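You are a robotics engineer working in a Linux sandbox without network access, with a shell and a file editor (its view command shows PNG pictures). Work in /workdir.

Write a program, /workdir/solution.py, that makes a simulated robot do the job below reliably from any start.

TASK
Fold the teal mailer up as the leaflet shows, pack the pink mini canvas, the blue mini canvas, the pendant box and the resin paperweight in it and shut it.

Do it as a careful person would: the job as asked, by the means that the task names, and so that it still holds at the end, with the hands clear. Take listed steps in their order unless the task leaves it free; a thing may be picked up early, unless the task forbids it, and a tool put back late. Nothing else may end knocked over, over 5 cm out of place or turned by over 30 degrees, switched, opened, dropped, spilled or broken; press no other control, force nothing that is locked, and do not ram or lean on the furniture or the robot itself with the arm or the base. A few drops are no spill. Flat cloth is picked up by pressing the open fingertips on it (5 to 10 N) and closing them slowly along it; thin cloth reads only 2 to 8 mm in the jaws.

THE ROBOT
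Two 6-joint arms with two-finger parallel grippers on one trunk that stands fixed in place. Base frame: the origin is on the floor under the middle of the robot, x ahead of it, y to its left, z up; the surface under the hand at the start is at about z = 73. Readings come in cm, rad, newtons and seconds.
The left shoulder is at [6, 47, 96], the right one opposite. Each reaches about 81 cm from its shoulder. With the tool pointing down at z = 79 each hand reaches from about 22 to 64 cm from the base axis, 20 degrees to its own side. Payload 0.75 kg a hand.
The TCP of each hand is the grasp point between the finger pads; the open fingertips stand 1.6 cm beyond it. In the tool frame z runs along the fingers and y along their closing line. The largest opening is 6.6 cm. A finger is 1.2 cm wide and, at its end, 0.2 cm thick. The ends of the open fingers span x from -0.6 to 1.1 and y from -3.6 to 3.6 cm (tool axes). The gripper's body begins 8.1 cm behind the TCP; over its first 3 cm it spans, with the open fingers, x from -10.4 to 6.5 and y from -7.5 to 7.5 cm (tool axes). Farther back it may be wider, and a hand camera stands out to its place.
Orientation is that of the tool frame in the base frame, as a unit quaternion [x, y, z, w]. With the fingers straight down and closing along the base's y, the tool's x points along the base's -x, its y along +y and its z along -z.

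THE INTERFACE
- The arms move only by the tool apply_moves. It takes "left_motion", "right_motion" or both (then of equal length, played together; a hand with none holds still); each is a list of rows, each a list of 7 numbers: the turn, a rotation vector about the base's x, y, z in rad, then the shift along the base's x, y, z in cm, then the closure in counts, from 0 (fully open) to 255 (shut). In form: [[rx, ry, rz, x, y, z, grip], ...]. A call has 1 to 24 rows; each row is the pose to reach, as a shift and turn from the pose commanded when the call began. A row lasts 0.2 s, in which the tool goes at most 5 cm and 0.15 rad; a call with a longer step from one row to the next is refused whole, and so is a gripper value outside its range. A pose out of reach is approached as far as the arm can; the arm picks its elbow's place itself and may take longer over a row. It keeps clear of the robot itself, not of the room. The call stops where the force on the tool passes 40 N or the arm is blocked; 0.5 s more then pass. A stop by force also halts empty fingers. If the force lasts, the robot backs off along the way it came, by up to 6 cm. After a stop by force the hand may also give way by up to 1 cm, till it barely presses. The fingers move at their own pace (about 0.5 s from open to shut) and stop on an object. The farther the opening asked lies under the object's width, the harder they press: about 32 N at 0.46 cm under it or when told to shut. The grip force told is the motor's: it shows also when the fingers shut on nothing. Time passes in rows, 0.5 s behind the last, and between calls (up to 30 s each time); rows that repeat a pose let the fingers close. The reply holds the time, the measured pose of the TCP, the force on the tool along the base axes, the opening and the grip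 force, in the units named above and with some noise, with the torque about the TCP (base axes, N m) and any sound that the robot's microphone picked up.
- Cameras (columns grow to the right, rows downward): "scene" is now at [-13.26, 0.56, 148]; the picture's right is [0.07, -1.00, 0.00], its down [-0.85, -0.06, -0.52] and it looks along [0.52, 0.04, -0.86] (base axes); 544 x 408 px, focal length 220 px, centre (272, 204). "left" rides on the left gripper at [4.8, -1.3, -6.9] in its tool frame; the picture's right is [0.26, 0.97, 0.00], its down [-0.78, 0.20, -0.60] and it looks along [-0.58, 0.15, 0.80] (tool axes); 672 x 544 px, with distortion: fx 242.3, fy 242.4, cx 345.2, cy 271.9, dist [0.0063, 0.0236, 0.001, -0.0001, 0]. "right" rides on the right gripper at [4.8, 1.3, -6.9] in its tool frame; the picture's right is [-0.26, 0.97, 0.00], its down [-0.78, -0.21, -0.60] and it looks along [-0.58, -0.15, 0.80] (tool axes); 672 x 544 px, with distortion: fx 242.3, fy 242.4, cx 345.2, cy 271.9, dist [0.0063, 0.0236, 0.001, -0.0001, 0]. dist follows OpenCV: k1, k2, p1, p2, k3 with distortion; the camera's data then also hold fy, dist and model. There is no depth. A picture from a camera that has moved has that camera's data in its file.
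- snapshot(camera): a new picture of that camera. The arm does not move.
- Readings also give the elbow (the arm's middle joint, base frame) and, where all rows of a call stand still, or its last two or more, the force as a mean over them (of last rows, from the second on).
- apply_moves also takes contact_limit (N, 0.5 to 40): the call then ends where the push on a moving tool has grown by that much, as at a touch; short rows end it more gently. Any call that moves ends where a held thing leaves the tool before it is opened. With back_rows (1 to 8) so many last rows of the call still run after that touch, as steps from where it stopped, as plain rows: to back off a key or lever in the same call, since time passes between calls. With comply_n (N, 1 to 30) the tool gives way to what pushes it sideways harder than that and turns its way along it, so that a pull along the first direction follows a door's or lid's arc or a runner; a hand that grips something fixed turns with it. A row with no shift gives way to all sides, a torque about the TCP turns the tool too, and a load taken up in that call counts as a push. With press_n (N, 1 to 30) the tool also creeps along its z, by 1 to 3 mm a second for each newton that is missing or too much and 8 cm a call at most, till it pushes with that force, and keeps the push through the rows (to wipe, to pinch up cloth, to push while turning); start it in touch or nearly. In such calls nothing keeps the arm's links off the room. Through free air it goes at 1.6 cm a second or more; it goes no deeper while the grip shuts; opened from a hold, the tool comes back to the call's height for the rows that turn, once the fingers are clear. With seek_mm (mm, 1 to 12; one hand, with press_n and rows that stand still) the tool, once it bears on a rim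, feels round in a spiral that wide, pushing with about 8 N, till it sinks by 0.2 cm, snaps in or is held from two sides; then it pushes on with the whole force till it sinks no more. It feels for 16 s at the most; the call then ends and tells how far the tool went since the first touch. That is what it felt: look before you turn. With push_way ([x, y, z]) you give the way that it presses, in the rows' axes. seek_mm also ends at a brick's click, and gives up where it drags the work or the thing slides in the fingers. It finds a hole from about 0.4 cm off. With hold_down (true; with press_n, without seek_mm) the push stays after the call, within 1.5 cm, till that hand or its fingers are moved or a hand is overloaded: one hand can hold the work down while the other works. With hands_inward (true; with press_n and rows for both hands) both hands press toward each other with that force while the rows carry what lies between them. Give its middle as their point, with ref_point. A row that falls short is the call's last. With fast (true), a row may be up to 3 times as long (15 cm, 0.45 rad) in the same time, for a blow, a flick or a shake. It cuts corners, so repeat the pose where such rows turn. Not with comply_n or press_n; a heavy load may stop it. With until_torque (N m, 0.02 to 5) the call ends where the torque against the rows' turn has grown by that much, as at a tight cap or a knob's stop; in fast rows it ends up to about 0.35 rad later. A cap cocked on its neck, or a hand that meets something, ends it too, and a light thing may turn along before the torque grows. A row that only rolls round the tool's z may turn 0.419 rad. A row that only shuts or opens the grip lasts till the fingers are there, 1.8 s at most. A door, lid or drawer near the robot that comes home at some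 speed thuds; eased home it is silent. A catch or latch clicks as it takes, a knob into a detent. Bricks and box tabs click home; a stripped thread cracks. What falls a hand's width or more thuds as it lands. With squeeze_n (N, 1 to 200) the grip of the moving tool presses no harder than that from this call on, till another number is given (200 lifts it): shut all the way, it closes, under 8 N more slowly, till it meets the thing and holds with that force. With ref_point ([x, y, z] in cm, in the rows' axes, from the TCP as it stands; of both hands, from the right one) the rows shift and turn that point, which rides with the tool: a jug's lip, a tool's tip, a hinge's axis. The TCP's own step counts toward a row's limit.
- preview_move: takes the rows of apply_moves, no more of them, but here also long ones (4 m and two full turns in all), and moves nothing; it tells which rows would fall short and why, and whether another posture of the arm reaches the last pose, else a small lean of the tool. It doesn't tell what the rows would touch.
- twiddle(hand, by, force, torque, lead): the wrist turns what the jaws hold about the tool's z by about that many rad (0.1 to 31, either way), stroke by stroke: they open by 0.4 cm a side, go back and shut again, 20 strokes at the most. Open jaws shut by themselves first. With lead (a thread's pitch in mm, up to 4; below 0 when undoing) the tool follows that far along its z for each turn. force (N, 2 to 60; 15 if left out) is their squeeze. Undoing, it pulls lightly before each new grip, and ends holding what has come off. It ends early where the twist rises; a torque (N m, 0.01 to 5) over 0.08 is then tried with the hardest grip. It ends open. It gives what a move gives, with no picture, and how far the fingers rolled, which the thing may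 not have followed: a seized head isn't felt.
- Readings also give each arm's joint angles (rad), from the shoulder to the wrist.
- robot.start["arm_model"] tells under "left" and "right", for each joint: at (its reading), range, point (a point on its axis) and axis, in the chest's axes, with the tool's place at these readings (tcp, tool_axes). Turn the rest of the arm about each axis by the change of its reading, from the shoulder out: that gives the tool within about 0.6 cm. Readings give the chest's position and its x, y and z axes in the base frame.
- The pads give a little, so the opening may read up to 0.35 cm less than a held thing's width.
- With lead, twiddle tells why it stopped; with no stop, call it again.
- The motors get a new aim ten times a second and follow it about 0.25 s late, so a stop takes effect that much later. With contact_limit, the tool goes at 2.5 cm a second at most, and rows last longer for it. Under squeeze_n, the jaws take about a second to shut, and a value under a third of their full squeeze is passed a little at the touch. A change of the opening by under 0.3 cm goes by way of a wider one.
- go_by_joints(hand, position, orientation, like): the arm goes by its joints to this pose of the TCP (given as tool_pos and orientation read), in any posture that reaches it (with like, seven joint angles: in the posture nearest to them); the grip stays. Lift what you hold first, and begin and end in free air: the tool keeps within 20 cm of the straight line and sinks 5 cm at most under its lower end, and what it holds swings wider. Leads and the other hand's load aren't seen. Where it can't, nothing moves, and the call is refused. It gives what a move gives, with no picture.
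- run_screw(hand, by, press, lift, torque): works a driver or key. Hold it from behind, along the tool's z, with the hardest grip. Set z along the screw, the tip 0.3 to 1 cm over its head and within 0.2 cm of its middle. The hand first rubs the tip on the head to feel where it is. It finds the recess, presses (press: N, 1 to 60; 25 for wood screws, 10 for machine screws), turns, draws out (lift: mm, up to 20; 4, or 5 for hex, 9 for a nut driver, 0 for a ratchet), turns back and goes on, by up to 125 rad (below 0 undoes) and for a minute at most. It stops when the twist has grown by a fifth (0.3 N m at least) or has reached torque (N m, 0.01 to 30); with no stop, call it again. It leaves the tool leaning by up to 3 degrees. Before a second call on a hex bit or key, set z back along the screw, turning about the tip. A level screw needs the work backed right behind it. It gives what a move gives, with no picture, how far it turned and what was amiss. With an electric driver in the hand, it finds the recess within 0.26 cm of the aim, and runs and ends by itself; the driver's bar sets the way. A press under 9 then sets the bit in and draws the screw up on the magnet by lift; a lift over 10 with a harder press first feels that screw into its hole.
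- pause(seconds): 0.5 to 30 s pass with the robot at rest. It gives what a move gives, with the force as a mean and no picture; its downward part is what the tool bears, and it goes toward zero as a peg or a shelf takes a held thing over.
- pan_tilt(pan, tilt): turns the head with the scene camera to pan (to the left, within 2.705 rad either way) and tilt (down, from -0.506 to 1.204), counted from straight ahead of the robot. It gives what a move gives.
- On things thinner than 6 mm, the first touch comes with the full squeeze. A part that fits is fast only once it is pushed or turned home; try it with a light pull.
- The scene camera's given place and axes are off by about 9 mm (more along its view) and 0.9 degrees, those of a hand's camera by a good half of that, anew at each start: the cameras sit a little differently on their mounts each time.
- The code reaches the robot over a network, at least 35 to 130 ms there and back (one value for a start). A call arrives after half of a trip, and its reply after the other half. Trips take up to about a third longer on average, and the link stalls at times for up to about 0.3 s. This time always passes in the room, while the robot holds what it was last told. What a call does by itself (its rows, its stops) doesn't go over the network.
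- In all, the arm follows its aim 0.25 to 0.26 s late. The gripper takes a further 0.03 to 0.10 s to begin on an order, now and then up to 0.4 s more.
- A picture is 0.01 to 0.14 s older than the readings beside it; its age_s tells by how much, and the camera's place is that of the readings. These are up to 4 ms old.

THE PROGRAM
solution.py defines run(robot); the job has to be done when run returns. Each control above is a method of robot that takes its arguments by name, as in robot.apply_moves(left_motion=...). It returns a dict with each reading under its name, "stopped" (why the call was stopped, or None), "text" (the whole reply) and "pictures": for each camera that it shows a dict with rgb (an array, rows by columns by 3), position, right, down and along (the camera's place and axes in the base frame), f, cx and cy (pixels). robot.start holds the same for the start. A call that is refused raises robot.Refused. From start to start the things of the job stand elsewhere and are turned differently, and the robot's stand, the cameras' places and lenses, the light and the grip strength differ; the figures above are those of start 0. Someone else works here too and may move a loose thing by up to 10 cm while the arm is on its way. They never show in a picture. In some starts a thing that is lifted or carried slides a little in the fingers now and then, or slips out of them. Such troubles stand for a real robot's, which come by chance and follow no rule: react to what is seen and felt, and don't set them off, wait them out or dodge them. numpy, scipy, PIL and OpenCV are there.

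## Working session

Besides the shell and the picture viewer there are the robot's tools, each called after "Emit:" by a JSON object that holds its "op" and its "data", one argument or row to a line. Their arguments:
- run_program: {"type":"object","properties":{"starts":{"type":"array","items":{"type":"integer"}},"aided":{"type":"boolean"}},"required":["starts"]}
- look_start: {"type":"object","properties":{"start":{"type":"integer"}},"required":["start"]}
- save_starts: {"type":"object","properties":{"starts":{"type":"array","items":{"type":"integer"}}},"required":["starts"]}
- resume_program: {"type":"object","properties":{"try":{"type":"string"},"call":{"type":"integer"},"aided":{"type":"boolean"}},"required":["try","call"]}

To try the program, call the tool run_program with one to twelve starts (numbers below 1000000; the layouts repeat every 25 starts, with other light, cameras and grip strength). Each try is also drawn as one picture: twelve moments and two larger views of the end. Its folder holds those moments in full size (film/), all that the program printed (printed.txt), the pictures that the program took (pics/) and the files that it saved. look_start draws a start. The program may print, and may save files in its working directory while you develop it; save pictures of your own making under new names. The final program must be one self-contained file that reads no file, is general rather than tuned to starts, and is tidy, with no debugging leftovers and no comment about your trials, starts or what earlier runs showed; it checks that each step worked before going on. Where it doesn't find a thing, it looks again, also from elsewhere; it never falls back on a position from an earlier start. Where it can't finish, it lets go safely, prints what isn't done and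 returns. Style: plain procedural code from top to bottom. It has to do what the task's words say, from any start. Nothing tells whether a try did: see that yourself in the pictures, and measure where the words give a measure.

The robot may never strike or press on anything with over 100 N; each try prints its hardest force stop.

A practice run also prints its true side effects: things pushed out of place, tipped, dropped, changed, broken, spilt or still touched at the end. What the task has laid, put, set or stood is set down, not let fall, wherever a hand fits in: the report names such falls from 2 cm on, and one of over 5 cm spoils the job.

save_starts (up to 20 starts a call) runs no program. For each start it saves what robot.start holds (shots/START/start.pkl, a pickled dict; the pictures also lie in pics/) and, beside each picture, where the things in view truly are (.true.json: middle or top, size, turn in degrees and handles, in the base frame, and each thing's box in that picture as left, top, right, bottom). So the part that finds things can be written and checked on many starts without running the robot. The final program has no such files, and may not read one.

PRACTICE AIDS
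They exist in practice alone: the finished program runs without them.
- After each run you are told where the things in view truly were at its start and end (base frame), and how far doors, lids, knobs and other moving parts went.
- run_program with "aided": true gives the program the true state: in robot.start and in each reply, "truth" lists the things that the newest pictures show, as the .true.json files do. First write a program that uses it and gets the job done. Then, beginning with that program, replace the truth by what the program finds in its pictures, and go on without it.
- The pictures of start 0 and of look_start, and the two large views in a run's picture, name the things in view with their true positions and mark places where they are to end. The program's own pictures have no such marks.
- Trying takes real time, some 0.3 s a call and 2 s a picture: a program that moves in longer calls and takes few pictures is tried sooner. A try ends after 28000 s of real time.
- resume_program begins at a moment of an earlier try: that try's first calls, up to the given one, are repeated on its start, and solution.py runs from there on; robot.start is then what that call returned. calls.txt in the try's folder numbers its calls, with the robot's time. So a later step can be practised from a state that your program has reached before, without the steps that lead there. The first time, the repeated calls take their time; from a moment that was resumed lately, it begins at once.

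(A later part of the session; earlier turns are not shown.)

```bash
cd /workdir; wc -l dev/*.py | tail -40; cat dev/mk.sh
```

```text
   50 dev/e6.py
   38 dev/e7.py
   41 dev/e8.py
   48 dev/e9.py
    5 dev/f1.py
   25 dev/f2.py
   13 dev/f3.py
   30 dev/f4.py
   33 dev/f5.py
   24 dev/f6.py
   27 dev/f7.py
   30 dev/f8.py
   13 dev/k1.py
   13 dev/mont.py
   44 dev/p_arm.py
   63 dev/p_finger.py
   32 dev/p_head.py
  104 dev/p_look.py
  232 dev/p_model.py
  127 dev/p_move.py
  270 dev/p_ops.py
   65 dev/p_see.py
   13 dev/parts.py
   11 dev/r1.py
   10 dev/r2.py
   11 dev/summ.py
   14 dev/t1.py
   25 dev/t2.py
   19 dev/t3.py
   12 dev/t4.py
    9 dev/t5.py
    5 dev/t6.py
   18 dev/t7.py
    9 dev/t8.py
   19 dev/t9.py
    8 dev/top.py
   24 dev/u.py
   30 dev/v.py
   53 dev/x0.py
 1836 total
#!/bin/bash
cd /workdir/dev; cat p_head.py p_model.py p_see.py p_finger.py p_arm.py p_move.py p_look.py p_ops.py dbg.py "$@" > ../solution.py; python3 -m py_compile ../solution.py; date
```

```bash
cd /workdir/dev; cat p_head.py p_model.py p_move.py
```

```text
import cv2
import numpy as np
from scipy.spatial.transform import Rotation as Rot

HANDS = ('left', 'right')
UP = np.array([0.0, 0.0, 1.0])
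S = {}


def unit(v):
    return np.array(v, float) / np.linalg.norm(v)


def turn_about(axis, degrees):
    return cv2.Rodrigues(unit(axis) * np.radians(degrees))[0]


def frame(along, closing):
    """A tool orientation with the fingers along one direction, closing as nearly as can be along another."""
    z = unit(along)
    y = unit(closing - z * (np.array(closing) @ z))
    return np.c_[np.cross(y, z), y, z]


def flat_pose(x, y, yaw):
    return pose(turn_about(UP, yaw), [x, y, TABLE])


def yaw_of(T):
    return np.degrees(np.arctan2(T[1, 0], T[0, 0]))


# ---------------------------------------------------------------- the mailer's shape
# Mailer frame: origin under the middle of the floor panel, x along the long side, y toward the lid.
CARD = 0.28
TABLE = 73.0


def mirrored(half):
    return half + [(-x, y) for x, y in reversed(half)]


def make_panels():
    """name -> (parent, point on the crease, axis of the fold, outline in the flat blank)"""
    panels = {
        'floor': (None, None, None, mirrored([(9.82, -5.9), (9.82, 5.9)])),
        'front': ('floor', (0, -5.9), (-1, 0), mirrored([(0.4, -10.62), (0.9, -11.05), (1.08, -11.62), (9.5, -11.62), (9.5, -5.9)])),
        'back': ('floor', (0, 5.9), (1, 0), mirrored([(9.5, 5.9), (9.5, 11.7)])),
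        'lid': ('back', (0, 11.7), (1, 0), mirrored([(8.67, 11.7), (8.67, 23.15)])),
        'tuck': ('lid', (0, 23.15), (1, 0), mirrored([(8.2, 23.15), (8.2, 26.1), (7.95, 27.05), (7.25, 27.85), (6.1, 28.25)])),
    }
    ear = [(9.5, 6.15), (14.5, 6.15), (14.88, 6.53), (14.88, 9.8), (12.45, 11.18), (9.5, 11.4)]
    for s, side in ((-1, 'L'), (1, 'R')):
        for name, parent, x0, outline in (
                ('fear', 'front', 9.5, [(x, -y) for x, y in ear]),
                ('bear', 'back', 9.5, ear),
                ('outer', 'floor', 9.82, [(9.82, -5.9), (15.64, -5.9), (15.64, 5.9), (9.82, 5.9)]),
                ('top', 'outer' + side, 15.64, [(15.64, -5.58), (16.32, -5.58), (16.32, 5.58), (15.64, 5.58)]),
                ('inner', 'top' + side, 16.32, [(16.32, -5.55), (21.75, -5.35), (21.75, 5.35), (16.32, 5.55)]),
                ('wing', 'lid', 8.67, [(8.67, 11.85), (9.8, 12.12), (11.0, 12.9), (12.2, 14.35), (13.55, 16.8), (13.55, 20.7), (8.67, 22.42)])):
            panels[name + side] = (parent, (s * x0, 0), (0, -s), [(s * x, y) for x, y in outline])
    return panels


PANELS = make_panels()
NAMES = list(PANELS)
SLOTS = [[(sx * x, sy * y) for x, y in ((8.89, 1.86), (9.35, 1.86), (9.35, 4.29), (8.89, 4.29))] for sx in (-1, 1) for sy in (-1, 1)]


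def make_chart():
    """A raster of the flat blank (20 cells a cm) that holds each panel's number, and points along all panel edges."""
    chart = np.full((900, 960), -1, np.int8)
    rim = []
    for k, name in enumerate(NAMES):
        for hole, outline in enumerate([PANELS[name][3]] + (SLOTS if name == 'floor' else [])):
            poly = np.array(outline, float)
            cv2.fillPoly(chart, [np.round((poly + (24, 14)) * 320).astype(np.int32)], -1 if hole else k, shift=4)
            ahead = np.roll(poly, -1, 0)
            turn = np.sign(np.sum(poly[:, 0] * ahead[:, 1] - poly[:, 1] * ahead[:, 0])) * (-1 if hole else 1)
            for a, b in zip(poly, ahead):
                length = np.linalg.norm(b - a)
                along = (b - a) / length
                count = int(length / 0.4)
                rim += [(k, *(a + (b - a) * (i + 0.5) / count), *along, turn) for i in range(count)]
    return chart, np.array(rim)


CHART, RIM = make_chart()


def fold(angles):
    """Each panel's turn and shift in the mailer frame, for crease angles in degrees."""
    turns, shifts = {'floor': np.eye(3)}, {'floor': np.array([0, 0, CARD / 2])}
    for name in NAMES[1:]:
        parent, point, axis, _ = PANELS[name]
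        turn = cv2.Rodrigues(np.array([*axis, 0.0]) * np.radians(angles.get(name, 0.0)))[0]
        point = np.array([*point, 0.0])
        turns[name] = turns[parent] @ turn
        shifts[name] = shifts[parent] + turns[parent] @ (point - turn @ point)
    return np.array([turns[n] for n in NAMES]), np.array([shifts[n] for n in NAMES])


def on_panel(angles, name, x, y, up=0.0):
    """Where the blank's point (x, y) lies in the mailer frame."""
    turns, shifts = fold(angles)
    k = NAMES.index(name)
    return turns[k] @ [x, y, up] + shifts[k]


def cast(shape, eye, rays):
    """The panel that each ray meets first (-1 for none)."""
    first, nearest = np.full(len(rays), -1), np.full(len(rays), np.inf)
    for k, (turn, shift) in enumerate(zip(*shape)):
        o, d = (eye - shift) @ turn, rays @ turn
        t = (np.sign(o[2]) * CARD / 2 - o[2]) / np.where(np.abs(d[:, 2]) < 1e-9, 1e-9, d[:, 2])
        col = np.clip((o[0] + t * d[:, 0] + 24) * 20 + 0.5, 0, 959).astype(int)
        row = np.clip((o[1] + t * d[:, 1] + 14) * 20 + 0.5, 0, 899).astype(int)
        hit = (CHART[row, col] == k) & (t > 0) & (t < nearest)
        first[hit], nearest[hit] = k, t[hit]
    return first


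# ---------------------------------------------------------------- cameras
# A pose is a 4 x 4 matrix; a camera's columns are the picture's right, its down, its view and its place.
def pose(turn, place):
    T = np.eye(4)
    T[:3, :3], T[:3, 3] = turn, place
    return T


def nudge(v):
    return pose(cv2.Rodrigues(np.array(v[:3], float))[0], v[3:6])


def camera_of(pic):
    u, _, vt = np.linalg.svd(np.array([pic['right'], pic['down'], pic['along']], float).T)
    return pose(u @ vt, pic['position'])


def distort(pic, x, y):
    k1, k2, p1, p2, k3 = pic.get('dist', (0, 0, 0, 0, 0))
    r = np.minimum(x * x + y * y, 6.0)
    g = 1 + r * (k1 + r * (k2 + r * k3))
    return x * g + 2 * p1 * x * y + p2 * (r + 2 * x * x), y * g + p1 * (r + 2 * y * y) + 2 * p2 * x * y


def project(pic, cam, points):
    c = (np.asarray(points, float) - cam[:3, 3]) @ cam[:3, :3]
    z = np.maximum(c[..., 2], 1e-2)
    x, y = distort(pic, c[..., 0] / z, c[..., 1] / z)
    return np.stack([pic['f'] * x + pic['cx'], pic.get('fy', pic['f']) * y + pic['cy']], -1)


def rays_of(pic, cam, pixels):
    x0, y0 = (pixels[:, 0] - pic['cx']) / pic['f'], (pixels[:, 1] - pic['cy']) / pic.get('fy', pic['f'])
    x0, y0 = np.clip(x0, -2.2, 2.2), np.clip(y0, -2.2, 2.2)
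    x, y = x0, y0
    for _ in range(12):
        xd, yd = distort(pic, x, y)
        x, y = x + 0.55 * (x0 - xd), y + 0.55 * (y0 - yd)
    return np.c_[x, y, np.ones_like(x)] @ cam[:3, :3].T


def sample(image, pixels):
    pixels = np.clip(pixels, -1e4, 1e4).astype(np.float32)
    return cv2.remap(image, pixels[..., 0], pixels[..., 1], cv2.INTER_LINEAR, borderMode=cv2.BORDER_REPLICATE)


def in_picture(pic, pixels, margin):
    h, w = pic['rgb'].shape[:2]
    return (pixels[..., 0] > margin) & (pixels[..., 0] < w - 1 - margin) & (pixels[..., 1] > margin) & (pixels[..., 1] < h - 1 - margin)


def channels(pic):
    """Adds to a picture how teal and how bright each pixel is, with the table's colour taken as white."""
    if 'teal' not in pic:
        rgb = cv2.GaussianBlur(pic['rgb'].astype(np.float32), (0, 0), 0.7)
        flat = rgb[::4, ::4].reshape(-1, 3)
        pale = flat[flat.min(1) > 0.6 * flat.max(1)]
        pale = pale[pale.sum(1) >= np.percentile(pale.sum(1), 75)] if len(pale) > 50 else flat
        pic['white'] = rgb / np.maximum(np.median(pale, 0), 60).astype(np.float32)
        pic['teal'] = (pic['white'][..., 1] + pic['white'][..., 2]) / 2 - pic['white'][..., 0]
        pic['light'] = pic['white'].mean(2)
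        pic['is_teal'] = (pic['teal'] > 0.05) & (pic['teal'] > 0.35 * pic['light'])
    return pic


# ---------------------------------------------------------------- fitting the mailer to a picture
def rim_points(shape, eye, rim):
    """Points on the panels' edges, on the face that the eye sees, and the edges' directions."""
    k = rim[:, 0].astype(int)
    turns, shifts = shape[0][k], shape[1][k]
    face = np.sign(np.einsum('ij,ij->i', eye - shifts, turns[:, :, 2]))
    points = np.einsum('ijk,ik->ij', turns, np.c_[rim[:, 1:3], face * CARD / 2]) + shifts
    return points, np.einsum('ijk,ik->ij', turns[:, :, :2], rim[:, 3:5]), face


def outline_in(pic, cam, angles):
    """The edge points that lie on the mailer's outline in this picture, with their pixels and outward normals."""
    shape = fold(angles)
    points, along, face = rim_points(shape, cam[:3, 3], RIM)
    uv = project(pic, cam, points)
    step = project(pic, cam, points + 0.05 * along) - uv
    scale = np.linalg.norm(step, axis=1) + 1e-9
    normal = np.c_[-step[:, 1], step[:, 0]] / scale[:, None] * (face * RIM[:, 5])[:, None]
    keep = in_picture(pic, uv, 6) & ((points - cam[:3, 3]) @ cam[:3, 2] > 1) & (scale > 0.03)
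    for off, want in ((-1.5, RIM[:, 0]), (2.0, -1), (4.0, -1)):
        keep &= cast(shape, cam[:3, 3], rays_of(pic, cam, uv + off * normal)) == want
    return RIM[keep], uv[keep], normal[keep]


def find_edges(pic, uv, normal, reach):
    """Along each normal, the nearest step from teal to something pale. Gives its offset and whether there is one."""
    offs = np.arange(-reach - 7, reach + 8.0)
    line = uv[:, None] + offs[None, :, None] * normal[:, None]
    teal, light = sample(pic['teal'], line), sample(pic['light'], line)
    inside = sample(pic['is_teal'].astype(np.float32), line) > 0.5
    drop = np.zeros_like(teal)
    drop[:, 1:-1] = teal[:, :-2] - teal[:, 2:]
    mid = np.arange(7, len(offs) - 7)
    pale = np.max([light[:, mid + i] - np.maximum(teal[:, mid + i], 0) for i in (2, 4, 7)], 0)
    good = ((drop[:, mid] >= drop[:, mid - 1]) & (drop[:, mid] > drop[:, mid + 1]) & (drop[:, mid] > 0.2 * teal[:, mid - 3])
            & inside[:, mid - 3] & (teal[:, mid + 3] < 0.45 * teal[:, mid - 3]) & (pale > 0.33) & in_picture(pic, line[:, mid], 3))
    best = mid[np.argmin(np.where(good, np.abs(offs[mid]), 1e3), 1)]
    rows = np.arange(len(uv))
    a, b, c = (drop[rows, best + i] for i in (-1, 0, 1))
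    return offs[best] + np.clip(0.5 * (a - c) / np.minimum(a - 2 * b + c, -1e-6), -0.5, 0.5), good.any(1)


def fit_view(pic, cam, angles, loose, slack, reaches=(24, 14, 8, 5, 3, 3)):
    """Moves the camera (given in the mailer frame) and the loose creases till the outline matches the picture.
    loose: crease -> doubt in degrees; slack: 6 doubts of the mailer's pose, in rad and cm.
    Gives the camera, the angles and how many outline points matched, of how many."""
    channels(pic)
    free = list(loose)
    doubt = np.r_[slack, [loose[n] for n in free]]

    def state(v):
        w = v * doubt
        return nudge(w) @ cam, {**angles, **{n: angles.get(n, 0.0) + d for n, d in zip(free, w[6:])}}

    v, matched, total = np.zeros(len(doubt)), 0, 0
    for reach in reaches:
        rim, uv, normal = outline_in(pic, *state(v))
        if len(rim) < 8:
            return cam, angles, 0, len(rim)
        off, found = find_edges(pic, uv, normal, reach)
        total = len(rim)
        rim, goal, normal = rim[found], (uv + off[:, None] * normal)[found], normal[found]
        if len(rim) < 8:
            return cam, angles, 0, total

        def miss(u):
            c, a = state(u)
            return np.sum((project(pic, c, rim_points(fold(a), c[:3, 3], rim)[0]) - goal) * normal, 1)

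        for _ in range(3):
            e = miss(v)
            J = np.array([(miss(v + 1e-3 * d) - e) / 1e-3 for d in np.eye(len(v))]).T
            width = max(0.7, reach / 4)
            w = 0.3 / width ** 2 / (1 + (e / width) ** 2)
            v = v - np.linalg.solve(J.T @ (J * w[:, None]) + np.eye(len(v)), J.T @ (w * e) + v)
        matched = int(np.sum(np.abs(miss(v)) < 1.3))
    return (*state(v), matched, total)
# ---------------------------------------------------------------- moving the hands
def counts(opening):
    return int(np.clip(round(255 * (1 - opening / 6.6)), 0, 255))


def note(reply):
    if 'left_tool_pos' in reply:
        S['now'] = reply
    return reply


def read_pose(hand):
    return pose(Rot.from_quat(S['now'][hand + '_orientation']).as_matrix(), S['now'][hand + '_tool_pos'])


def true_pose(hand):
    """The reading, corrected by what the hand's camera has shown."""
    T = read_pose(hand)
    return pose(T[:3, :3] @ S['twist'][hand], T[:3, 3] + S['shift'][hand])


def joints(hand):
    return np.array(S['now'][hand + '_joint angles'])[JOINTS]


def as_read(hand, T):
    """What the readings say when the tool truly is at T."""
    return pose(T[:3, :3] @ S['twist'][hand].T, T[:3, 3] - S['shift'][hand])


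def between(T, goal, step, turn):
    g = gap(goal, T)
    n = int(max(np.linalg.norm(g[3:]) / step, np.linalg.norm(g[:3]) / turn)) + 1
    return [pose(cv2.Rodrigues(g[:3] * i / n)[0] @ T[:3, :3], T[:3, 3] + g[3:] * i / n) for i in range(1, n + 1)]


def rebase(hand):
    """Takes the hand's present miss as an error to be made up, not as a load."""
    S['aim'][hand] = inverse(S['chain'][hand], read_pose(hand), joints(hand))[0]


def commands_through(hand, way, step, turn, led):
    """The poses to command, a row apart, for a way of (pose, grip) points. Each joint may be led by its dead band."""
    chain, q, lead, band = S['chain'][hand], S['aim'][hand], S['lead'][hand], S['band'][hand]
    T = forward(chain, q)[0]
    last = forward(chain, q + lead)[0]
    out = [(last, S['grip'][hand])]
    for goal, grip in way:
        S['grip'][hand] = S['grip'][hand] if grip is None else grip
        for T in between(T, as_read(hand, goal), step, turn):
            ahead = inverse(chain, T, q)[0]
            q, lead = ahead, np.clip(lead + 12 * led * (ahead - q), -band, band)
            out += [(C, S['grip'][hand]) for C in between(out[-1][0], forward(chain, q + lead)[0], 4.8, 0.145)]
    S['aim'][hand], S['lead'][hand] = q, lead
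    return out


def play(ways, step=3.5, turn=0.125, touching=False, led=True, **options):
    """Takes one or both hands through their ways. A hand that is touching keeps its aim, so it presses but does not wind up."""
    plans = {hand: commands_through(hand, way, step, turn, led) for hand, way in ways.items()}
    count = max(len(plan) for plan in plans.values())
    plans = {hand: plan + plan[-1:] * (count - len(plan)) for hand, plan in plans.items()}
    for i in range(0, count - 1, 24):
        motions = {hand + '_motion': [[*map(float, gap(C, plan[i][0])), grip] for C, grip in plan[i + 1:i + 25]] for hand, plan in plans.items()}
        reply = note(S['robot'].apply_moves(**motions, **options))
        if reply['stopped']:
            break
    for hand in plans:
        if reply['stopped']:
            S['lead'][hand] = np.zeros(6)
        if reply['stopped'] or not touching:
            rebase(hand)
    return not reply['stopped']


def move(hand, *goals, grip=None, **options):
    return play({hand: [(goal, grip) for goal in goals]}, **options)


def aim_of(hand):
    T = forward(S['chain'][hand], S['aim'][hand])[0]
    return pose(T[:3, :3] @ S['twist'][hand], T[:3, 3] + S['shift'][hand])


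def settle(hand, goal, near=0.2, tries=2):
    """Corrects the hand's pose in free air till it is near the goal."""
    for _ in range(tries):
        g = gap(goal, true_pose(hand))
        if np.linalg.norm(g[3:]) < near and np.linalg.norm(g[:3]) < 0.12 * near:
            break
        move(hand, goal)
    return np.linalg.norm(gap(goal, true_pose(hand))[3:])


def shifted(T, by):
    return pose(T[:3, :3], T[:3, 3] + by)


def tip_of(finger=0, opening=6.6):
    """A fingertip in the tool frame: finger is -1 or 1 for one of them, 0 for the middle between them."""
    return np.array([0.36, finger * opening / 2, 1.64])


def at(point, turn, tip):
    """The tool's pose that puts the tip at a point, both point and turn being given in the mailer frame."""
    return S['mailer'] @ pose(turn, np.array(point, float) - turn @ tip)


def where(hand, tip):
    """The tip's place in the mailer frame."""
    return (np.linalg.inv(S['mailer']) @ true_pose(hand) @ [*tip, 1])[:3]


def snapshot(camera):
    return note(S['robot'].snapshot(camera=camera))['pictures'][camera]


def begin(robot):
    S.update(robot=robot, now=robot.start, grip={h: 0 for h in HANDS}, twist={h: np.eye(3) for h in HANDS},
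             shift={h: np.zeros(3) for h in HANDS}, angles={}, mount={})
    S['chain'] = {h: arm_chain(robot.start['arm_model'][h], np.array(robot.start['chest position'])) for h in HANDS}
    S.update(aim={}, lead={h: np.zeros(6) for h in HANDS}, band={h: np.radians([0.15, 1.15, 0.4, 0.2, 0.35, 0.15]) for h in HANDS})
    for hand in HANDS:
        rebase(hand)
        S['mount'][hand] = fit_mount(robot.start['pictures'][hand], nominal_mount(hand), robot.start[hand + '_grip_width'])[0]
```

```bash
cd /workdir/dev; cat p_look.py p_ops.py dbg.py f8.py f3.py
```

```text
# ---------------------------------------------------------------- getting about
PARK = {'left': pose(frame(-UP, [0, 1, 0]), [31, 62, 104]), 'right': pose(frame(-UP, [0, 1, 0]), [30, -45, 103])}


def sine(degrees):
    return np.sin(np.radians(degrees))


def cosine(degrees):
    return np.cos(np.radians(degrees))


def wrap(degrees):
    return (degrees + 180) % 360 - 180


def posture(hand, T):
    """Joint angles for a pose, with the elbow up, and by how many cm they miss it."""
    chain, goal = S['chain'][hand], as_read(hand, T)
    wrist = goal[:3, 3] - 20 * goal[:3, 2] - chain['points'][0]
    seed = np.array([-np.arctan2(wrist[1], wrist[0]), 0.2, 1.5, 0, 1.4, 0])
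    fits = [inverse(chain, goal, seed + [0, 0, 0, 0, 0, roll]) for roll in (0, -2, 2)]
    return min(fits, key=lambda f: f[1] + 0.05 * abs(f[0][3]))


def strain(hand, poses):
    """How badly the arm would miss a way through these poses; the wrist's roll counts a little."""
    q, worst = posture(hand, poses[0])
    T = as_read(hand, poses[0])
    for goal in poses:
        for T in between(T, as_read(hand, goal), 8, 0.3):
            q, miss = inverse(S['chain'][hand], T, q)
            worst = max(worst, miss + 0.03 * abs(q[5]) + 0.3 * max(0, abs(q[5]) - 2.85))
    return worst


def raised(T, height):
    return shifted(T, UP * max(0, height - T[2, 3]))


def travel(hand, goal, height, grip=None):
    """Goes up to a height, across by the joints, and down to the goal."""
    up, over = raised(aim_of(hand), height), raised(goal, height)
    chain = S['chain'][hand]
    start, end = inverse(chain, as_read(hand, up), S['aim'][hand])[0], posture(hand, over)[0]
    count = int(np.abs(end - start).max() / 0.11) + 1
    way = [forward(chain, start + (end - start) * i / count)[0] for i in range(1, count + 1)]
    way = [raised(pose(T[:3, :3] @ S['twist'][hand], T[:3, 3] + S['shift'][hand]), height - 1) for T in way]
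    return play({hand: [(up, None)] + [(T, grip) for T in way + [goal]]}, step=4.5, turn=0.14)


def park(hand):
    if np.linalg.norm(true_pose(hand)[:3, 3] - PARK[hand][:3, 3]) > 4:
        travel(hand, PARK[hand], 102)


# ---------------------------------------------------------------- keeping track of the mailer
def look(hand, loose=None, wide=1, mailer_moves=True):
    """Takes a picture with a hand's camera and corrects the creases, the hand's lean and height, and the mailer's pose
    (or, if that is known, all of the hand's pose). Tells whether the mailer was recognised."""
    pic = snapshot(hand)
    guess = np.linalg.inv(S['mailer']) @ true_pose(hand) @ S['mount'][hand]
    cam, angles, matched, total = fit_hand_view(pic, guess, S['angles'], loose or {}, wide)
    S['fit'] = pic, cam, angles, matched, total
    if matched < max(25, 0.35 * total):
        return False
    S['angles'] = angles
    seen, read = cam @ np.linalg.inv(S['mount'][hand]), read_pose(hand)
    if mailer_moves:
        lean = np.cross(seen[2, :3], true_pose(hand)[2, :3])
        S['twist'][hand] = S['twist'][hand] @ cv2.Rodrigues(lean)[0]
        S['shift'][hand] = UP * (TABLE + seen[2, 3] - read[2, 3])
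        S['mailer'] = level(true_pose(hand) @ np.linalg.inv(seen))
    else:
        T = S['mailer'] @ seen
        S['twist'][hand], S['shift'][hand] = read[:3, :3].T @ T[:3, :3], T[:3, 3] - read[:3, 3]
    return True


def overview(height=17):
    """A pose from which the left hand's camera sees the mailer."""
    x, y = S['mailer'][:2, 3]
    return pose(frame(-UP, [0, 1, 0]), [np.clip(x - 5, 30, 48), max(y, 5), TABLE + height])


def find_mailer(loose=None):
    """Finds the mailer afresh: roughly with the head's camera, then with the left hand's."""
    for pan, tilt in ((0.45, 0.95), (0.1, 1.0), (0.75, 0.9)):
        park('left')
        note(S['robot'].pan_tilt(pan=pan, tilt=tilt))
        T = mailer_in_scene(snapshot('scene'), S['angles'])
        if T is None:
            continue
        S['mailer'] = T
        travel('left', overview(27 if S['angles'].get('back', 0) > 20 else 17), 100, grip=0)
        if look('left', loose, 3):
            error = wrap(yaw_of(T) - yaw_of(S['mailer']))
            if abs(error) < 8:
                turn = true_pose('left')[:3, :3]
                S['twist']['left'] = S['twist']['left'] @ turn.T @ turn_about(UP, error) @ turn
                return look('left', loose)
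    return False


# ---------------------------------------------------------------- sliding and holding the mailer
HUB = (38.5, 39.0)


def pressing(force):
    return {'press_n': force, 'push_way': [0, 0, -1], 'touching': True}


def press_down(hand, T, force, **options):
    """Sets the fingertips down at a pose and presses."""
    move(hand, shifted(T, UP * 1.2))
    settle(hand, shifted(T, UP * 1.2), 0.15)
    move(hand, shifted(T, UP * 0.1), step=1)
    return move(hand, *[aim_of(hand)] * 5, **pressing(force), **options)


def lift_off(hand, by=5, grip=None, **options):
    move(hand, shifted(aim_of(hand), UP * 1.2), touching=True, grip=grip, **options)
    rebase(hand)
    move(hand, shifted(aim_of(hand), UP * by))


def clear_height():
    """How high the tool must be to pass over the mailer."""
    return TABLE + (28 if S['angles'].get('back', 0) > 15 else 11)


def middle_of(M):
    """The point about which the flat blank turns in the least room, and its yaw."""
    return np.array([*(M @ [0, 5, 0, 1])[:2], yaw_of(M)])


def ride(stops):
    """Mailer poses, a small step apart, through stops of its middle and yaw."""
    way = []
    for a, b in zip(stops, stops[1:]):
        a, b = np.array(a), np.array(b)
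        count = int(max(np.linalg.norm(b[:2] - a[:2]) / 2.5, abs(b[2] - a[2]) / 6)) + 1
        way += [flat_pose(*(a + (b - a) * i / count)) @ pose(np.eye(3), [0, -5, 0]) for i in range(1, count + 1)]
    return way


def see_mailer(loose=None, wide=1):
    return look('left', loose, wide) or look('left', loose, 3) or find_mailer(loose)


def drag(spots, shift, turn):
    """Presses the open fingertips on one of these spots of the flat blank and drags it. The fingers slip, so they go farther than it should."""
    def stroke(spot, s):
        start = middle_of(S['mailer'])
        way = [S['mailer']] + ride([start, start + [*(1.15 * shift), turn]])
        turns = [turn_about(UP, turn * f) @ frame(-UP, [0, s, 0]) for f in np.linspace(-0.3, 0.7, len(way))]
        return [M @ pose(R, [*spot, CARD] - R @ tip_of()) for M, R in zip(way, turns)]

    def cost(choice):
        way = stroke(*choice)
        return strain('left', way[::3] + way[-1:]) + max(0, 33 - min(T[0, 3] for T in way)) + 0.02 * np.linalg.norm(choice[0])

    choice = min([(spot, s) for spot in spots for s in (1, -1)], key=cost)
    before = S['mailer']
    travel('left', shifted(stroke(*choice)[0], UP * 7), TABLE + 9, grip=0)
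    if not see_mailer(wide=2) or np.linalg.norm(gap(before, S['mailer']) * [20, 20, 20, 1, 1, 1]) > 3 or true_pose('left')[2, 3] > TABLE + 12:
        return
    way = stroke(*choice)
    press_down('left', way[0], 7)
    sunk = aim_of('left')[2, 3] - way[0][2, 3]
    move('left', *[shifted(T, UP * sunk) for T in way[1:]], step=2.6, turn=0.14, led=False, **pressing(7))
    show('dragged')
    lift_off('left')
    find_mailer()


def bring_blank():
    """Drags the flat blank to where it can be turned, and turns it till its front wall points roughly along the arm."""
    for _ in range(9):
        x, y, yaw = middle_of(S['mailer'])
        shift = np.array(HUB) - (x, y)
        turn = min((wrap(goal - yaw) for goal in (-22, 183)), key=abs)
        if np.linalg.norm(shift) > (4 if abs(turn) > 22 else 6):
            drag([(0, 0), (0, 8), (0, 16), (7, 0), (-7, 0), (14, 0), (-14, 0), (0, -7)], shift, 0)
        elif abs(turn) > 22:
            drag([(12.2 * a, 5.9 * b) for a in (1, -1) for b in (1, -1)], shift, np.clip(turn, -60, 60))
        else:
            return True
    return False


def anchor(point, force=14):
    """Holds the mailer down at a point of it with the right hand's open fingertips."""
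    def stand(pitch, s):
        turn = frame([0.12 * cosine(pitch), cosine(pitch), -sine(pitch)], [s, -0.12 * s, 0])
        return pose(turn, (S['mailer'] @ [*point, 1])[:3] - turn @ tip_of())

    def cost(choice):
        T = stand(*choice)
        return strain('right', [shifted(T, [0.5, 1.5, 0]), shifted(T, UP * 4)]) + (70 - choice[0]) / 100

    choice = min([(pitch, 1) for pitch in (70, 65, 60, 57, 54, 51, 48, 45)], key=cost)
    travel('right', shifted(stand(*choice), [-1, -3, 7]), TABLE + 14, grip=0)
    look('right', wide=3, mailer_moves=False)
    move('right', shifted(stand(*choice), UP * 3))
    look('right', mailer_moves=False)
    press_down('right', stand(*choice), force, hold_down=True)
    show('anchor %s' % (choice,), 'right')


def let_anchor_go():
    lift_off('right', 3)
    move('right', shifted(aim_of('right'), [-3, -14, 5]))


# ---------------------------------------------------------------- bending flaps
# A hinge is a point on a crease and the way the flat flap points from it, in the mailer frame.
FRONT = (np.array([-4.0, -5.9, 0]), np.array([0, -1.0, 0]))


def rolled(out, s, roll):
    """The tool's turn with the fingers across a crease, leaning inward by roll; the finger s is the outer one."""
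    return frame(-UP * cosine(roll) + out * sine(roll), s * (out * cosine(roll) + UP * sine(roll)))


def arc(out, angle):
    return out * cosine(angle) + UP * sine(angle)


def on_flap(hinge, s, angle, radius=3.2):
    """The tool's pose with the fingers along a flap that stands at this angle, and their tips this far from the crease."""
    return at(hinge[0] + UP * CARD / 2 + radius * arc(hinge[1], angle), rolled(hinge[1], s, angle - 90), tip_of())


def better_way_round(way_of):
    """Which of the hand's two ways round suits a way; way_of gives the poses for each."""
    return min((1, -1), key=lambda s: strain('left', way_of(s)))


def lift_edge(hinge, depth, gap_to_edge=0.3):
    """Raises a flat flap: one fingertip presses by its crease, the other catches its edge, and the hand rolls over."""
    crease, out = hinge
    spot = crease - out * (6.6 - depth - gap_to_edge)
    s = better_way_round(lambda s: [at(spot + UP * 4, rolled(out, s, r), tip_of(-s)) for r in (0, 45, -45)])
    travel('left', at(spot + UP * 5, rolled(out, s, -2.5), tip_of(-s)), clear_height(), grip=0)
    if not look('left', wide=2):
        return False
    move('left', at(spot + UP * 2.5, rolled(out, s, -2.5), tip_of(-s)))
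    look('left')
    press_down('left', at(spot + UP * 0.2, rolled(out, s, -2.5), tip_of(-s)), 19)
    show('pressed', tip=tip_of(-s))
    move('left', aim_of('left'), aim_of('left'), grip=counts(5.0), squeeze_n=12, **pressing(19))
    tip = tip_of(-s, S['now']['left_grip_width'])
    pivot = (np.linalg.inv(S['mailer']) @ aim_of('left') @ [*tip, 1])[:3]
    for roll in (10, 25, 44):
        move('left', at(pivot, rolled(out, s, roll), tip), turn=0.12, **pressing(19))
    show('rolled', tip=tip)
    lift_off('left', 6, grip=0, squeeze_n=200)
    move('left', at(spot + UP * 7, rolled(out, s, 0), tip_of(-s)))
    return True


def take_flap(hinge, name, s):
    """Pinches a raised flap, and gives the angle at which the hand then holds it (None if it does not)."""
    crease, out = hinge
    angle = S['angles'][name]
    if angle < 42:
        outer = tip_of(s)
        travel('left', at(crease + out * 8 + UP * 3, rolled(out, s, -58), outer), clear_height(), grip=0)
        if not look('left', {name: 8}, 2):
            return None
        move('left', at(crease + out * 6.5 + UP * 0.5, rolled(out, s, -58), outer))
        settle('left', at(crease + out * 6.5 + UP * 0.5, rolled(out, s, -58), outer))
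        move('left', at(crease + out * 2.6 + UP * 0.5, rolled(out, s, -58), outer), step=1.5)
        play({'left': [(at(crease + out * (2.6 - 0.3 * f) + UP * (0.5 + 2 * f), rolled(out, s, -58 + 13 * f), tip_of(s, 6.6 * (1 - f))), int(255 * f))
                       for f in np.linspace(0.1, 1, 8)]}, touching=True, squeeze_n=200)
        angle = 45
    else:
        angle = max(angle, 52)
        travel('left', on_flap(hinge, s, angle, 8.5), clear_height(), grip=counts(4.0))
        if not look('left', {name: 8}, 2):
            return None
        angle = max(S['angles'][name], 52)
        move('left', on_flap(hinge, s, angle, 7), on_flap(hinge, s, angle))
        settle('left', on_flap(hinge, s, angle))
    move('left', *[on_flap(hinge, s, angle)] * 3, grip=255, squeeze_n=200, touching=True)
    S['angles'][name] = angle
    show('taken')
    return angle


def bend(hinge, name, s, to):
    angle = S['angles'][name]
    S['angles'][name] = to
    return move('left', *[on_flap(hinge, s, a) for a in np.linspace(angle, to, int(abs(to - angle) / 8) + 2)[1:]], touching=True, turn=0.09)


def leave_flap(hinge, name, s, rest):
    """Eases the held flap back to where it will rest, and lets go."""
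    bend(hinge, name, s, max(rest, 55))
    move('left', aim_of('left'), aim_of('left'), grip=counts(4.0), touching=True)
    rebase('left')
    move('left', on_flap(hinge, s, max(rest, 55), 9))
    S['angles'][name] = rest


def carry_way(goal, by):
    start, end = middle_of(S['mailer']), middle_of(goal)
    end[2] = start[2] + by
    return ride([start, *([(*HUB, start[2]), (*HUB, end[2])] if abs(by) > 12 else []), end])


def carry(goal, hinge=FRONT, name='front'):
    """Pinches a standing wall and slides the mailer by it to the goal."""
    turn = wrap(yaw_of(goal) - yaw_of(S['mailer']))

    def hand_way(s, by):
        grasp = np.linalg.inv(S['mailer']) @ on_flap(hinge, s, 85)
        return [M @ grasp for M in carry_way(goal, by)]

    def cost(choice):
        way = hand_way(*choice)
        return (strain('left', [on_flap(hinge, choice[0], max(S['angles'][name], 45))] + way[::3] + way[-1:])
                + max(0, 31 - min(T[0, 3] for T in way)) + abs(choice[1]) / 2000)

    s, by = min([(s, by) for s in (1, -1) for by in {turn, turn - 360 * np.sign(turn) * (abs(turn) > 100)}], key=cost)
    rest = max(S['angles'][name], 55)
    if take_flap(hinge, name, s) is None:
        return False
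    bend(hinge, name, s, 110 if rest == 55 else 85)
    bend(hinge, name, s, 85)
    if not look('left', {name: 8}, 2):
        leave_flap(hinge, name, s, rest)
        return False
    held = np.linalg.inv(S['mailer']) @ true_pose('left')
    held[2, 3] = on_flap(hinge, s, 85)[2, 3] - TABLE + 0.2
    by += wrap(yaw_of(goal) - yaw_of(S['mailer']) - by)
    move('left', *[M @ held for M in carry_way(goal, by)])
    settle('left', goal @ held)
    S['mailer'] = level(true_pose('left') @ np.linalg.inv(held))
    show('carried')
    leave_flap(hinge, name, s, rest)
    return look('left', {name: 20}, 2)


def swing_back_wall(top=150):
    """Creases the back wall: the right hand holds the tuck flap down, and the left swings the floor up over it by the front wall."""
    hinge, out = (np.array([-3.0, -5.9, 0]), FRONT[1]), FRONT[1]

    def swung(s, a):
        crease = np.array([-3.0, 5.9, 0]) + (11.8 + 0.5 * min(a / 30, 1)) * arc(out, a)
        return on_flap((crease, out), s, 55 + a * 85 / 150)

    s = better_way_round(lambda s: [swung(s, a) for a in range(0, top + 1, 30)])
    anchor([0, 25.6, CARD])
    if take_flap(hinge, 'front', s) is None:
        return False
    bend(hinge, 'front', s, 55)
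    for a in range(0, 110, 28):
        move('left', *[swung(s, b) for b in np.linspace(a, a + 28, 5)[1:]], touching=True, step=1.5)
        snapshot('scene'); show('swing %d' % (a + 28))
    let_anchor_go()
    move('left', *[swung(s, b) for b in np.linspace(112, top, 6)[1:]], touching=True, step=1.5)
    snapshot('scene'); show('top')
    move('left', *[swung(s, b) for b in np.linspace(top, 0, 20)[1:]], touching=True, step=2.2)
    snapshot('scene'); show('down')
    S['angles'].update(back=0.56 * top - 9, front=55)
    look('left', {'front': 8, 'back': 20, 'lid': 20}, 3)
    bend(hinge, 'front', s, 143)
    snapshot('scene'); show('front')
    leave_flap(hinge, 'front', s, 74)
    return look('left', {'front': 14, 'back': 14, 'lid': 14}, 3)
import pickle,time,os
np.set_printoptions(precision=2,suppress=True,linewidth=200)
TR={}
_note=note
def note(r):
    for e in r.get('truth',[]): TR[e['name']]=e
    if 'truth' in r: S['truth']=r['truth']
    if r.get('stopped'): print('  STOP',str(r['stopped'])[:110])
    return _note(r)
SHORT={'front wall':'front','back wall':'back','lid':'lid','tuck flap':'tuck'}
for _s,_S in (('left','L'),('right','R')):
    for _a,_b in (('front ear','fear'),('back ear','bear'),('outer wall','outer'),('wall top','top'),('inner wall','inner'),('lid wing','wing')): SHORT[_s+' '+_a]=_b+_S
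def tangles(cur=True):
    return {SHORT[e['name'][12:]]:e['now'] for e in (S.get('truth',[]) if cur else TR.values()) if 'now' in e}
def fmt(d,lim=1.5): return ' '.join(f"{n}={a:.0f}" for n,a in sorted(d.items()) if abs(a)>=lim)
def angs():
    m=TR.get('teal mailer'); s='' if m is None else f"{m['centre']} y{m['yaw']:.0f} t{m['tilt']:.0f} "
    return s+fmt(tangles())
def extra(r):
    return [l[:90] for l in r['text'].split('\n') if not any(l.startswith(k) for k in ('t:','left_','right_','chest','head','left joints','right joints','stops so'))]
def show(tag,h='left',tip=None):
    r=S['now']; tip=tip_of() if tip is None else tip
    print(f"{NC[0]} {tag} {h[0]} {where(h,tip).round(1)} F{np.array(r[h+'_ft_force']).round(0)} w{r[h+'_grip_width']:.1f} | {angs()}",*extra(r))
def true_mailer():
    m=TR['teal mailer']; S['mailer']=flat_pose(*m['centre'][:2],m['yaw'])
_look=look; NL=[0]
def look(hand,*a,**k):
    t=time.process_time(); M0=S['mailer']; A0=dict(S['angles']); g0=np.linalg.inv(M0)@true_pose(hand)@S['mount'][hand]
    ok=_look(hand,*a,**k); pic,cam,ang,n,tot=S['fit']; M=S['mailer']; m=TR.get('teal mailer'); ta=tangles()
    e='' if m is None else f"err {M[:2,3]-m['centre'][:2]} {wrap(yaw_of(M)-m['yaw']):.1f}"
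    d=' '.join(f"{q}={v:.0f}"+(f"({ta[q]:.0f})" if q in ta else '') for q,v in ang.items() if q in ((a[0] if a else k.get('loose')) or {}))
    print(f"{NC[0]} look{NL[0]} {hand[0]} {'ok' if ok else 'FAIL'} {n}/{tot} {e} {d} {time.process_time()-t:.1f}s")
    pickle.dump(dict(pic={q:v for q,v in pic.items() if q not in('white','teal','light','is_teal','grid')},guess=g0,before=A0,cam=cam,angles=ang,args=(a,k),truth=tangles(False),hand=hand,ok=ok),open(f'look{NL[0]:03d}.pkl','wb')); NL[0]+=1
    return ok
NC=[0]
class Spy:
    def __init__(s,r): s.r=r; s.start=r.start; s.Refused=r.Refused
    def __getattr__(s,n):
        def f(**k):
            NC[0]+=1; return getattr(s.r,n)(**k)
        return f
def checkpoint(name):
    print('CHECKPOINT',name,NC[0],'t',S['now']['t'])
    pickle.dump(({k:v for k,v in S.items() if k not in('robot','now','fit')},NC[0],TR),open(f'cp_{name}.pkl','wb'))
def restore(robot,path):
    st,NC[0],tr=pickle.load(open(path,'rb')); S.update(st); TR.update(tr); S['robot']=Spy(robot); note(robot.start)
_print=print; _log=open('log.txt','a')
def print(*a,**k): _print(*a,file=_log,flush=True)
def trial(name,crease,out,depth,press,sq,bias,seq,q2,drift,act,limit=5.0):
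    h='left'; crease=np.array(crease,float); out=np.array(out,float); spot=crease-out*(6.6-depth-.25)
    s=better_way_round(lambda s:[at(spot+UP*4,rolled(out,s,r),tip_of(-s)) for r in (0,45,-45)])
    travel(h,at(spot+UP*2.0,rolled(out,s,bias),tip_of(-s)),TABLE+9,grip=0)
    look(h,wide=2)
    M0=TR['teal mailer']['centre']
    press_down(h,at(spot+UP*0.2,rolled(out,s,bias),tip_of(-s)),press,led=False)
    def st(tag):
        n=S['now']; w=n['left_grip_width']; T=np.linalg.inv(S['mailer'])@true_pose(h); R=S['mailer'][:3,:3]; o=R@out; e=np.cross(UP,o); F=np.array(n['left_ft_force']); Q=np.array(n['left_torque'])
        A=where(h,tip_of(-s,w))-crease
        print(f"   {tag} roll{np.degrees(np.arcsin(s*T[2,1])):.1f} w{w:.2f} g{n['left_grip_force']:.1f} a{tangles().get(name,-99):.1f} Fout{F@o:.0f} Fe{F@e:.0f} Fz{F[2]:.0f} Q{Q@e:.2f} A{A@out:.2f},{A@np.cross(UP,out):.2f},{A[2]:.2f} M{np.array(TR['teal mailer']['centre'][:2])-M0[:2]}")
    print(f"## {name} p{press} q{sq}>{q2} drift{drift} act{act}"); st('pr')
    ok=move(h,aim_of(h),aim_of(h),grip=counts(limit),squeeze_n=sq,led=False,**pressing(press))
    w1=S['now']['left_grip_width']; tip=tip_of(-s,w1); pivot=(np.linalg.inv(S['mailer'])@aim_of(h)@[*tip,1])[:3]
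    st('sq')
    for i,r in enumerate(seq):
        pivot[2]=(np.linalg.inv(S['mailer'])@aim_of(h)@[*tip,1])[2]
        move(h,at(pivot-out*drift*(r+2.6),rolled(out,s,r),tip),turn=0.06,led=False,squeeze_n=q2,**(pressing(press) if act else dict(touching=True)))
        st(r)
        if tangles().get(name,-99)<1.5 and i>0: break
    lift_off(h,1.0,grip=0,squeeze_n=200)
    M1=TR['teal mailer']['centre']; true_mailer(); S['angles'][name]=tangles().get(name,0)
def run(robot):
    begin(Spy(robot)); note(robot.start); S['mailer']=mailer_in_scene(robot.start['pictures']['scene'],{})
    travel('left',overview(),95); look('left',wide=3)
    (n1,c1,o1),(n2,c2,o2)=((('fearL',[-9.5,-8.3,0],[-1,0,0]),('bearL',[-9.5,8.3,0],[-1,0,0])) if S['mailer'][0,3]>45 else (('fearR',[9.5,-8.3,0],[1,0,0]),('bearR',[9.5,8.3,0],[1,0,0])))
    seq=[3,10,17,25,34,44]
    trial('front',[0+4*(-1 if n1=='fearR' else 1),-5.9,0],[0,-1,0],5.72,13,11,-2.6,seq,11,0.09,1)
    trial(n2,c2,o2,5.38,13,11,-2.6,seq,11,0.09,1,limit=4.6)
    sx=np.sign(c2[0]); trial('wing'+n2[-1],[8.67*sx,18.7,0],o2,4.88,13,11,-2.6,seq,11,0.09,1,limit=4.2)
def run(robot):
    begin(Spy(robot)); note(robot.start)
    print(find_mailer()); print(bring_blank()); checkpoint('brought')
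    for _ in range(3):
        lift_edge(FRONT,5.72); S['angles']['front']=22; see_mailer({'front':24},2)
        if S['angles']['front']>18: break
    else: return
    checkpoint('lifted')
    for _ in range(2):
        carry(flat_pose(40.2,42.5,180)); g=gap(flat_pose(40.2,42.5,180),S['mailer'])
        if np.linalg.norm(g[3:])<1 and abs(g[2])<0.07: break
    checkpoint('carried')
    swing_back_wall(); checkpoint('swung'); park('left'); snapshot('scene'); show('end')
```

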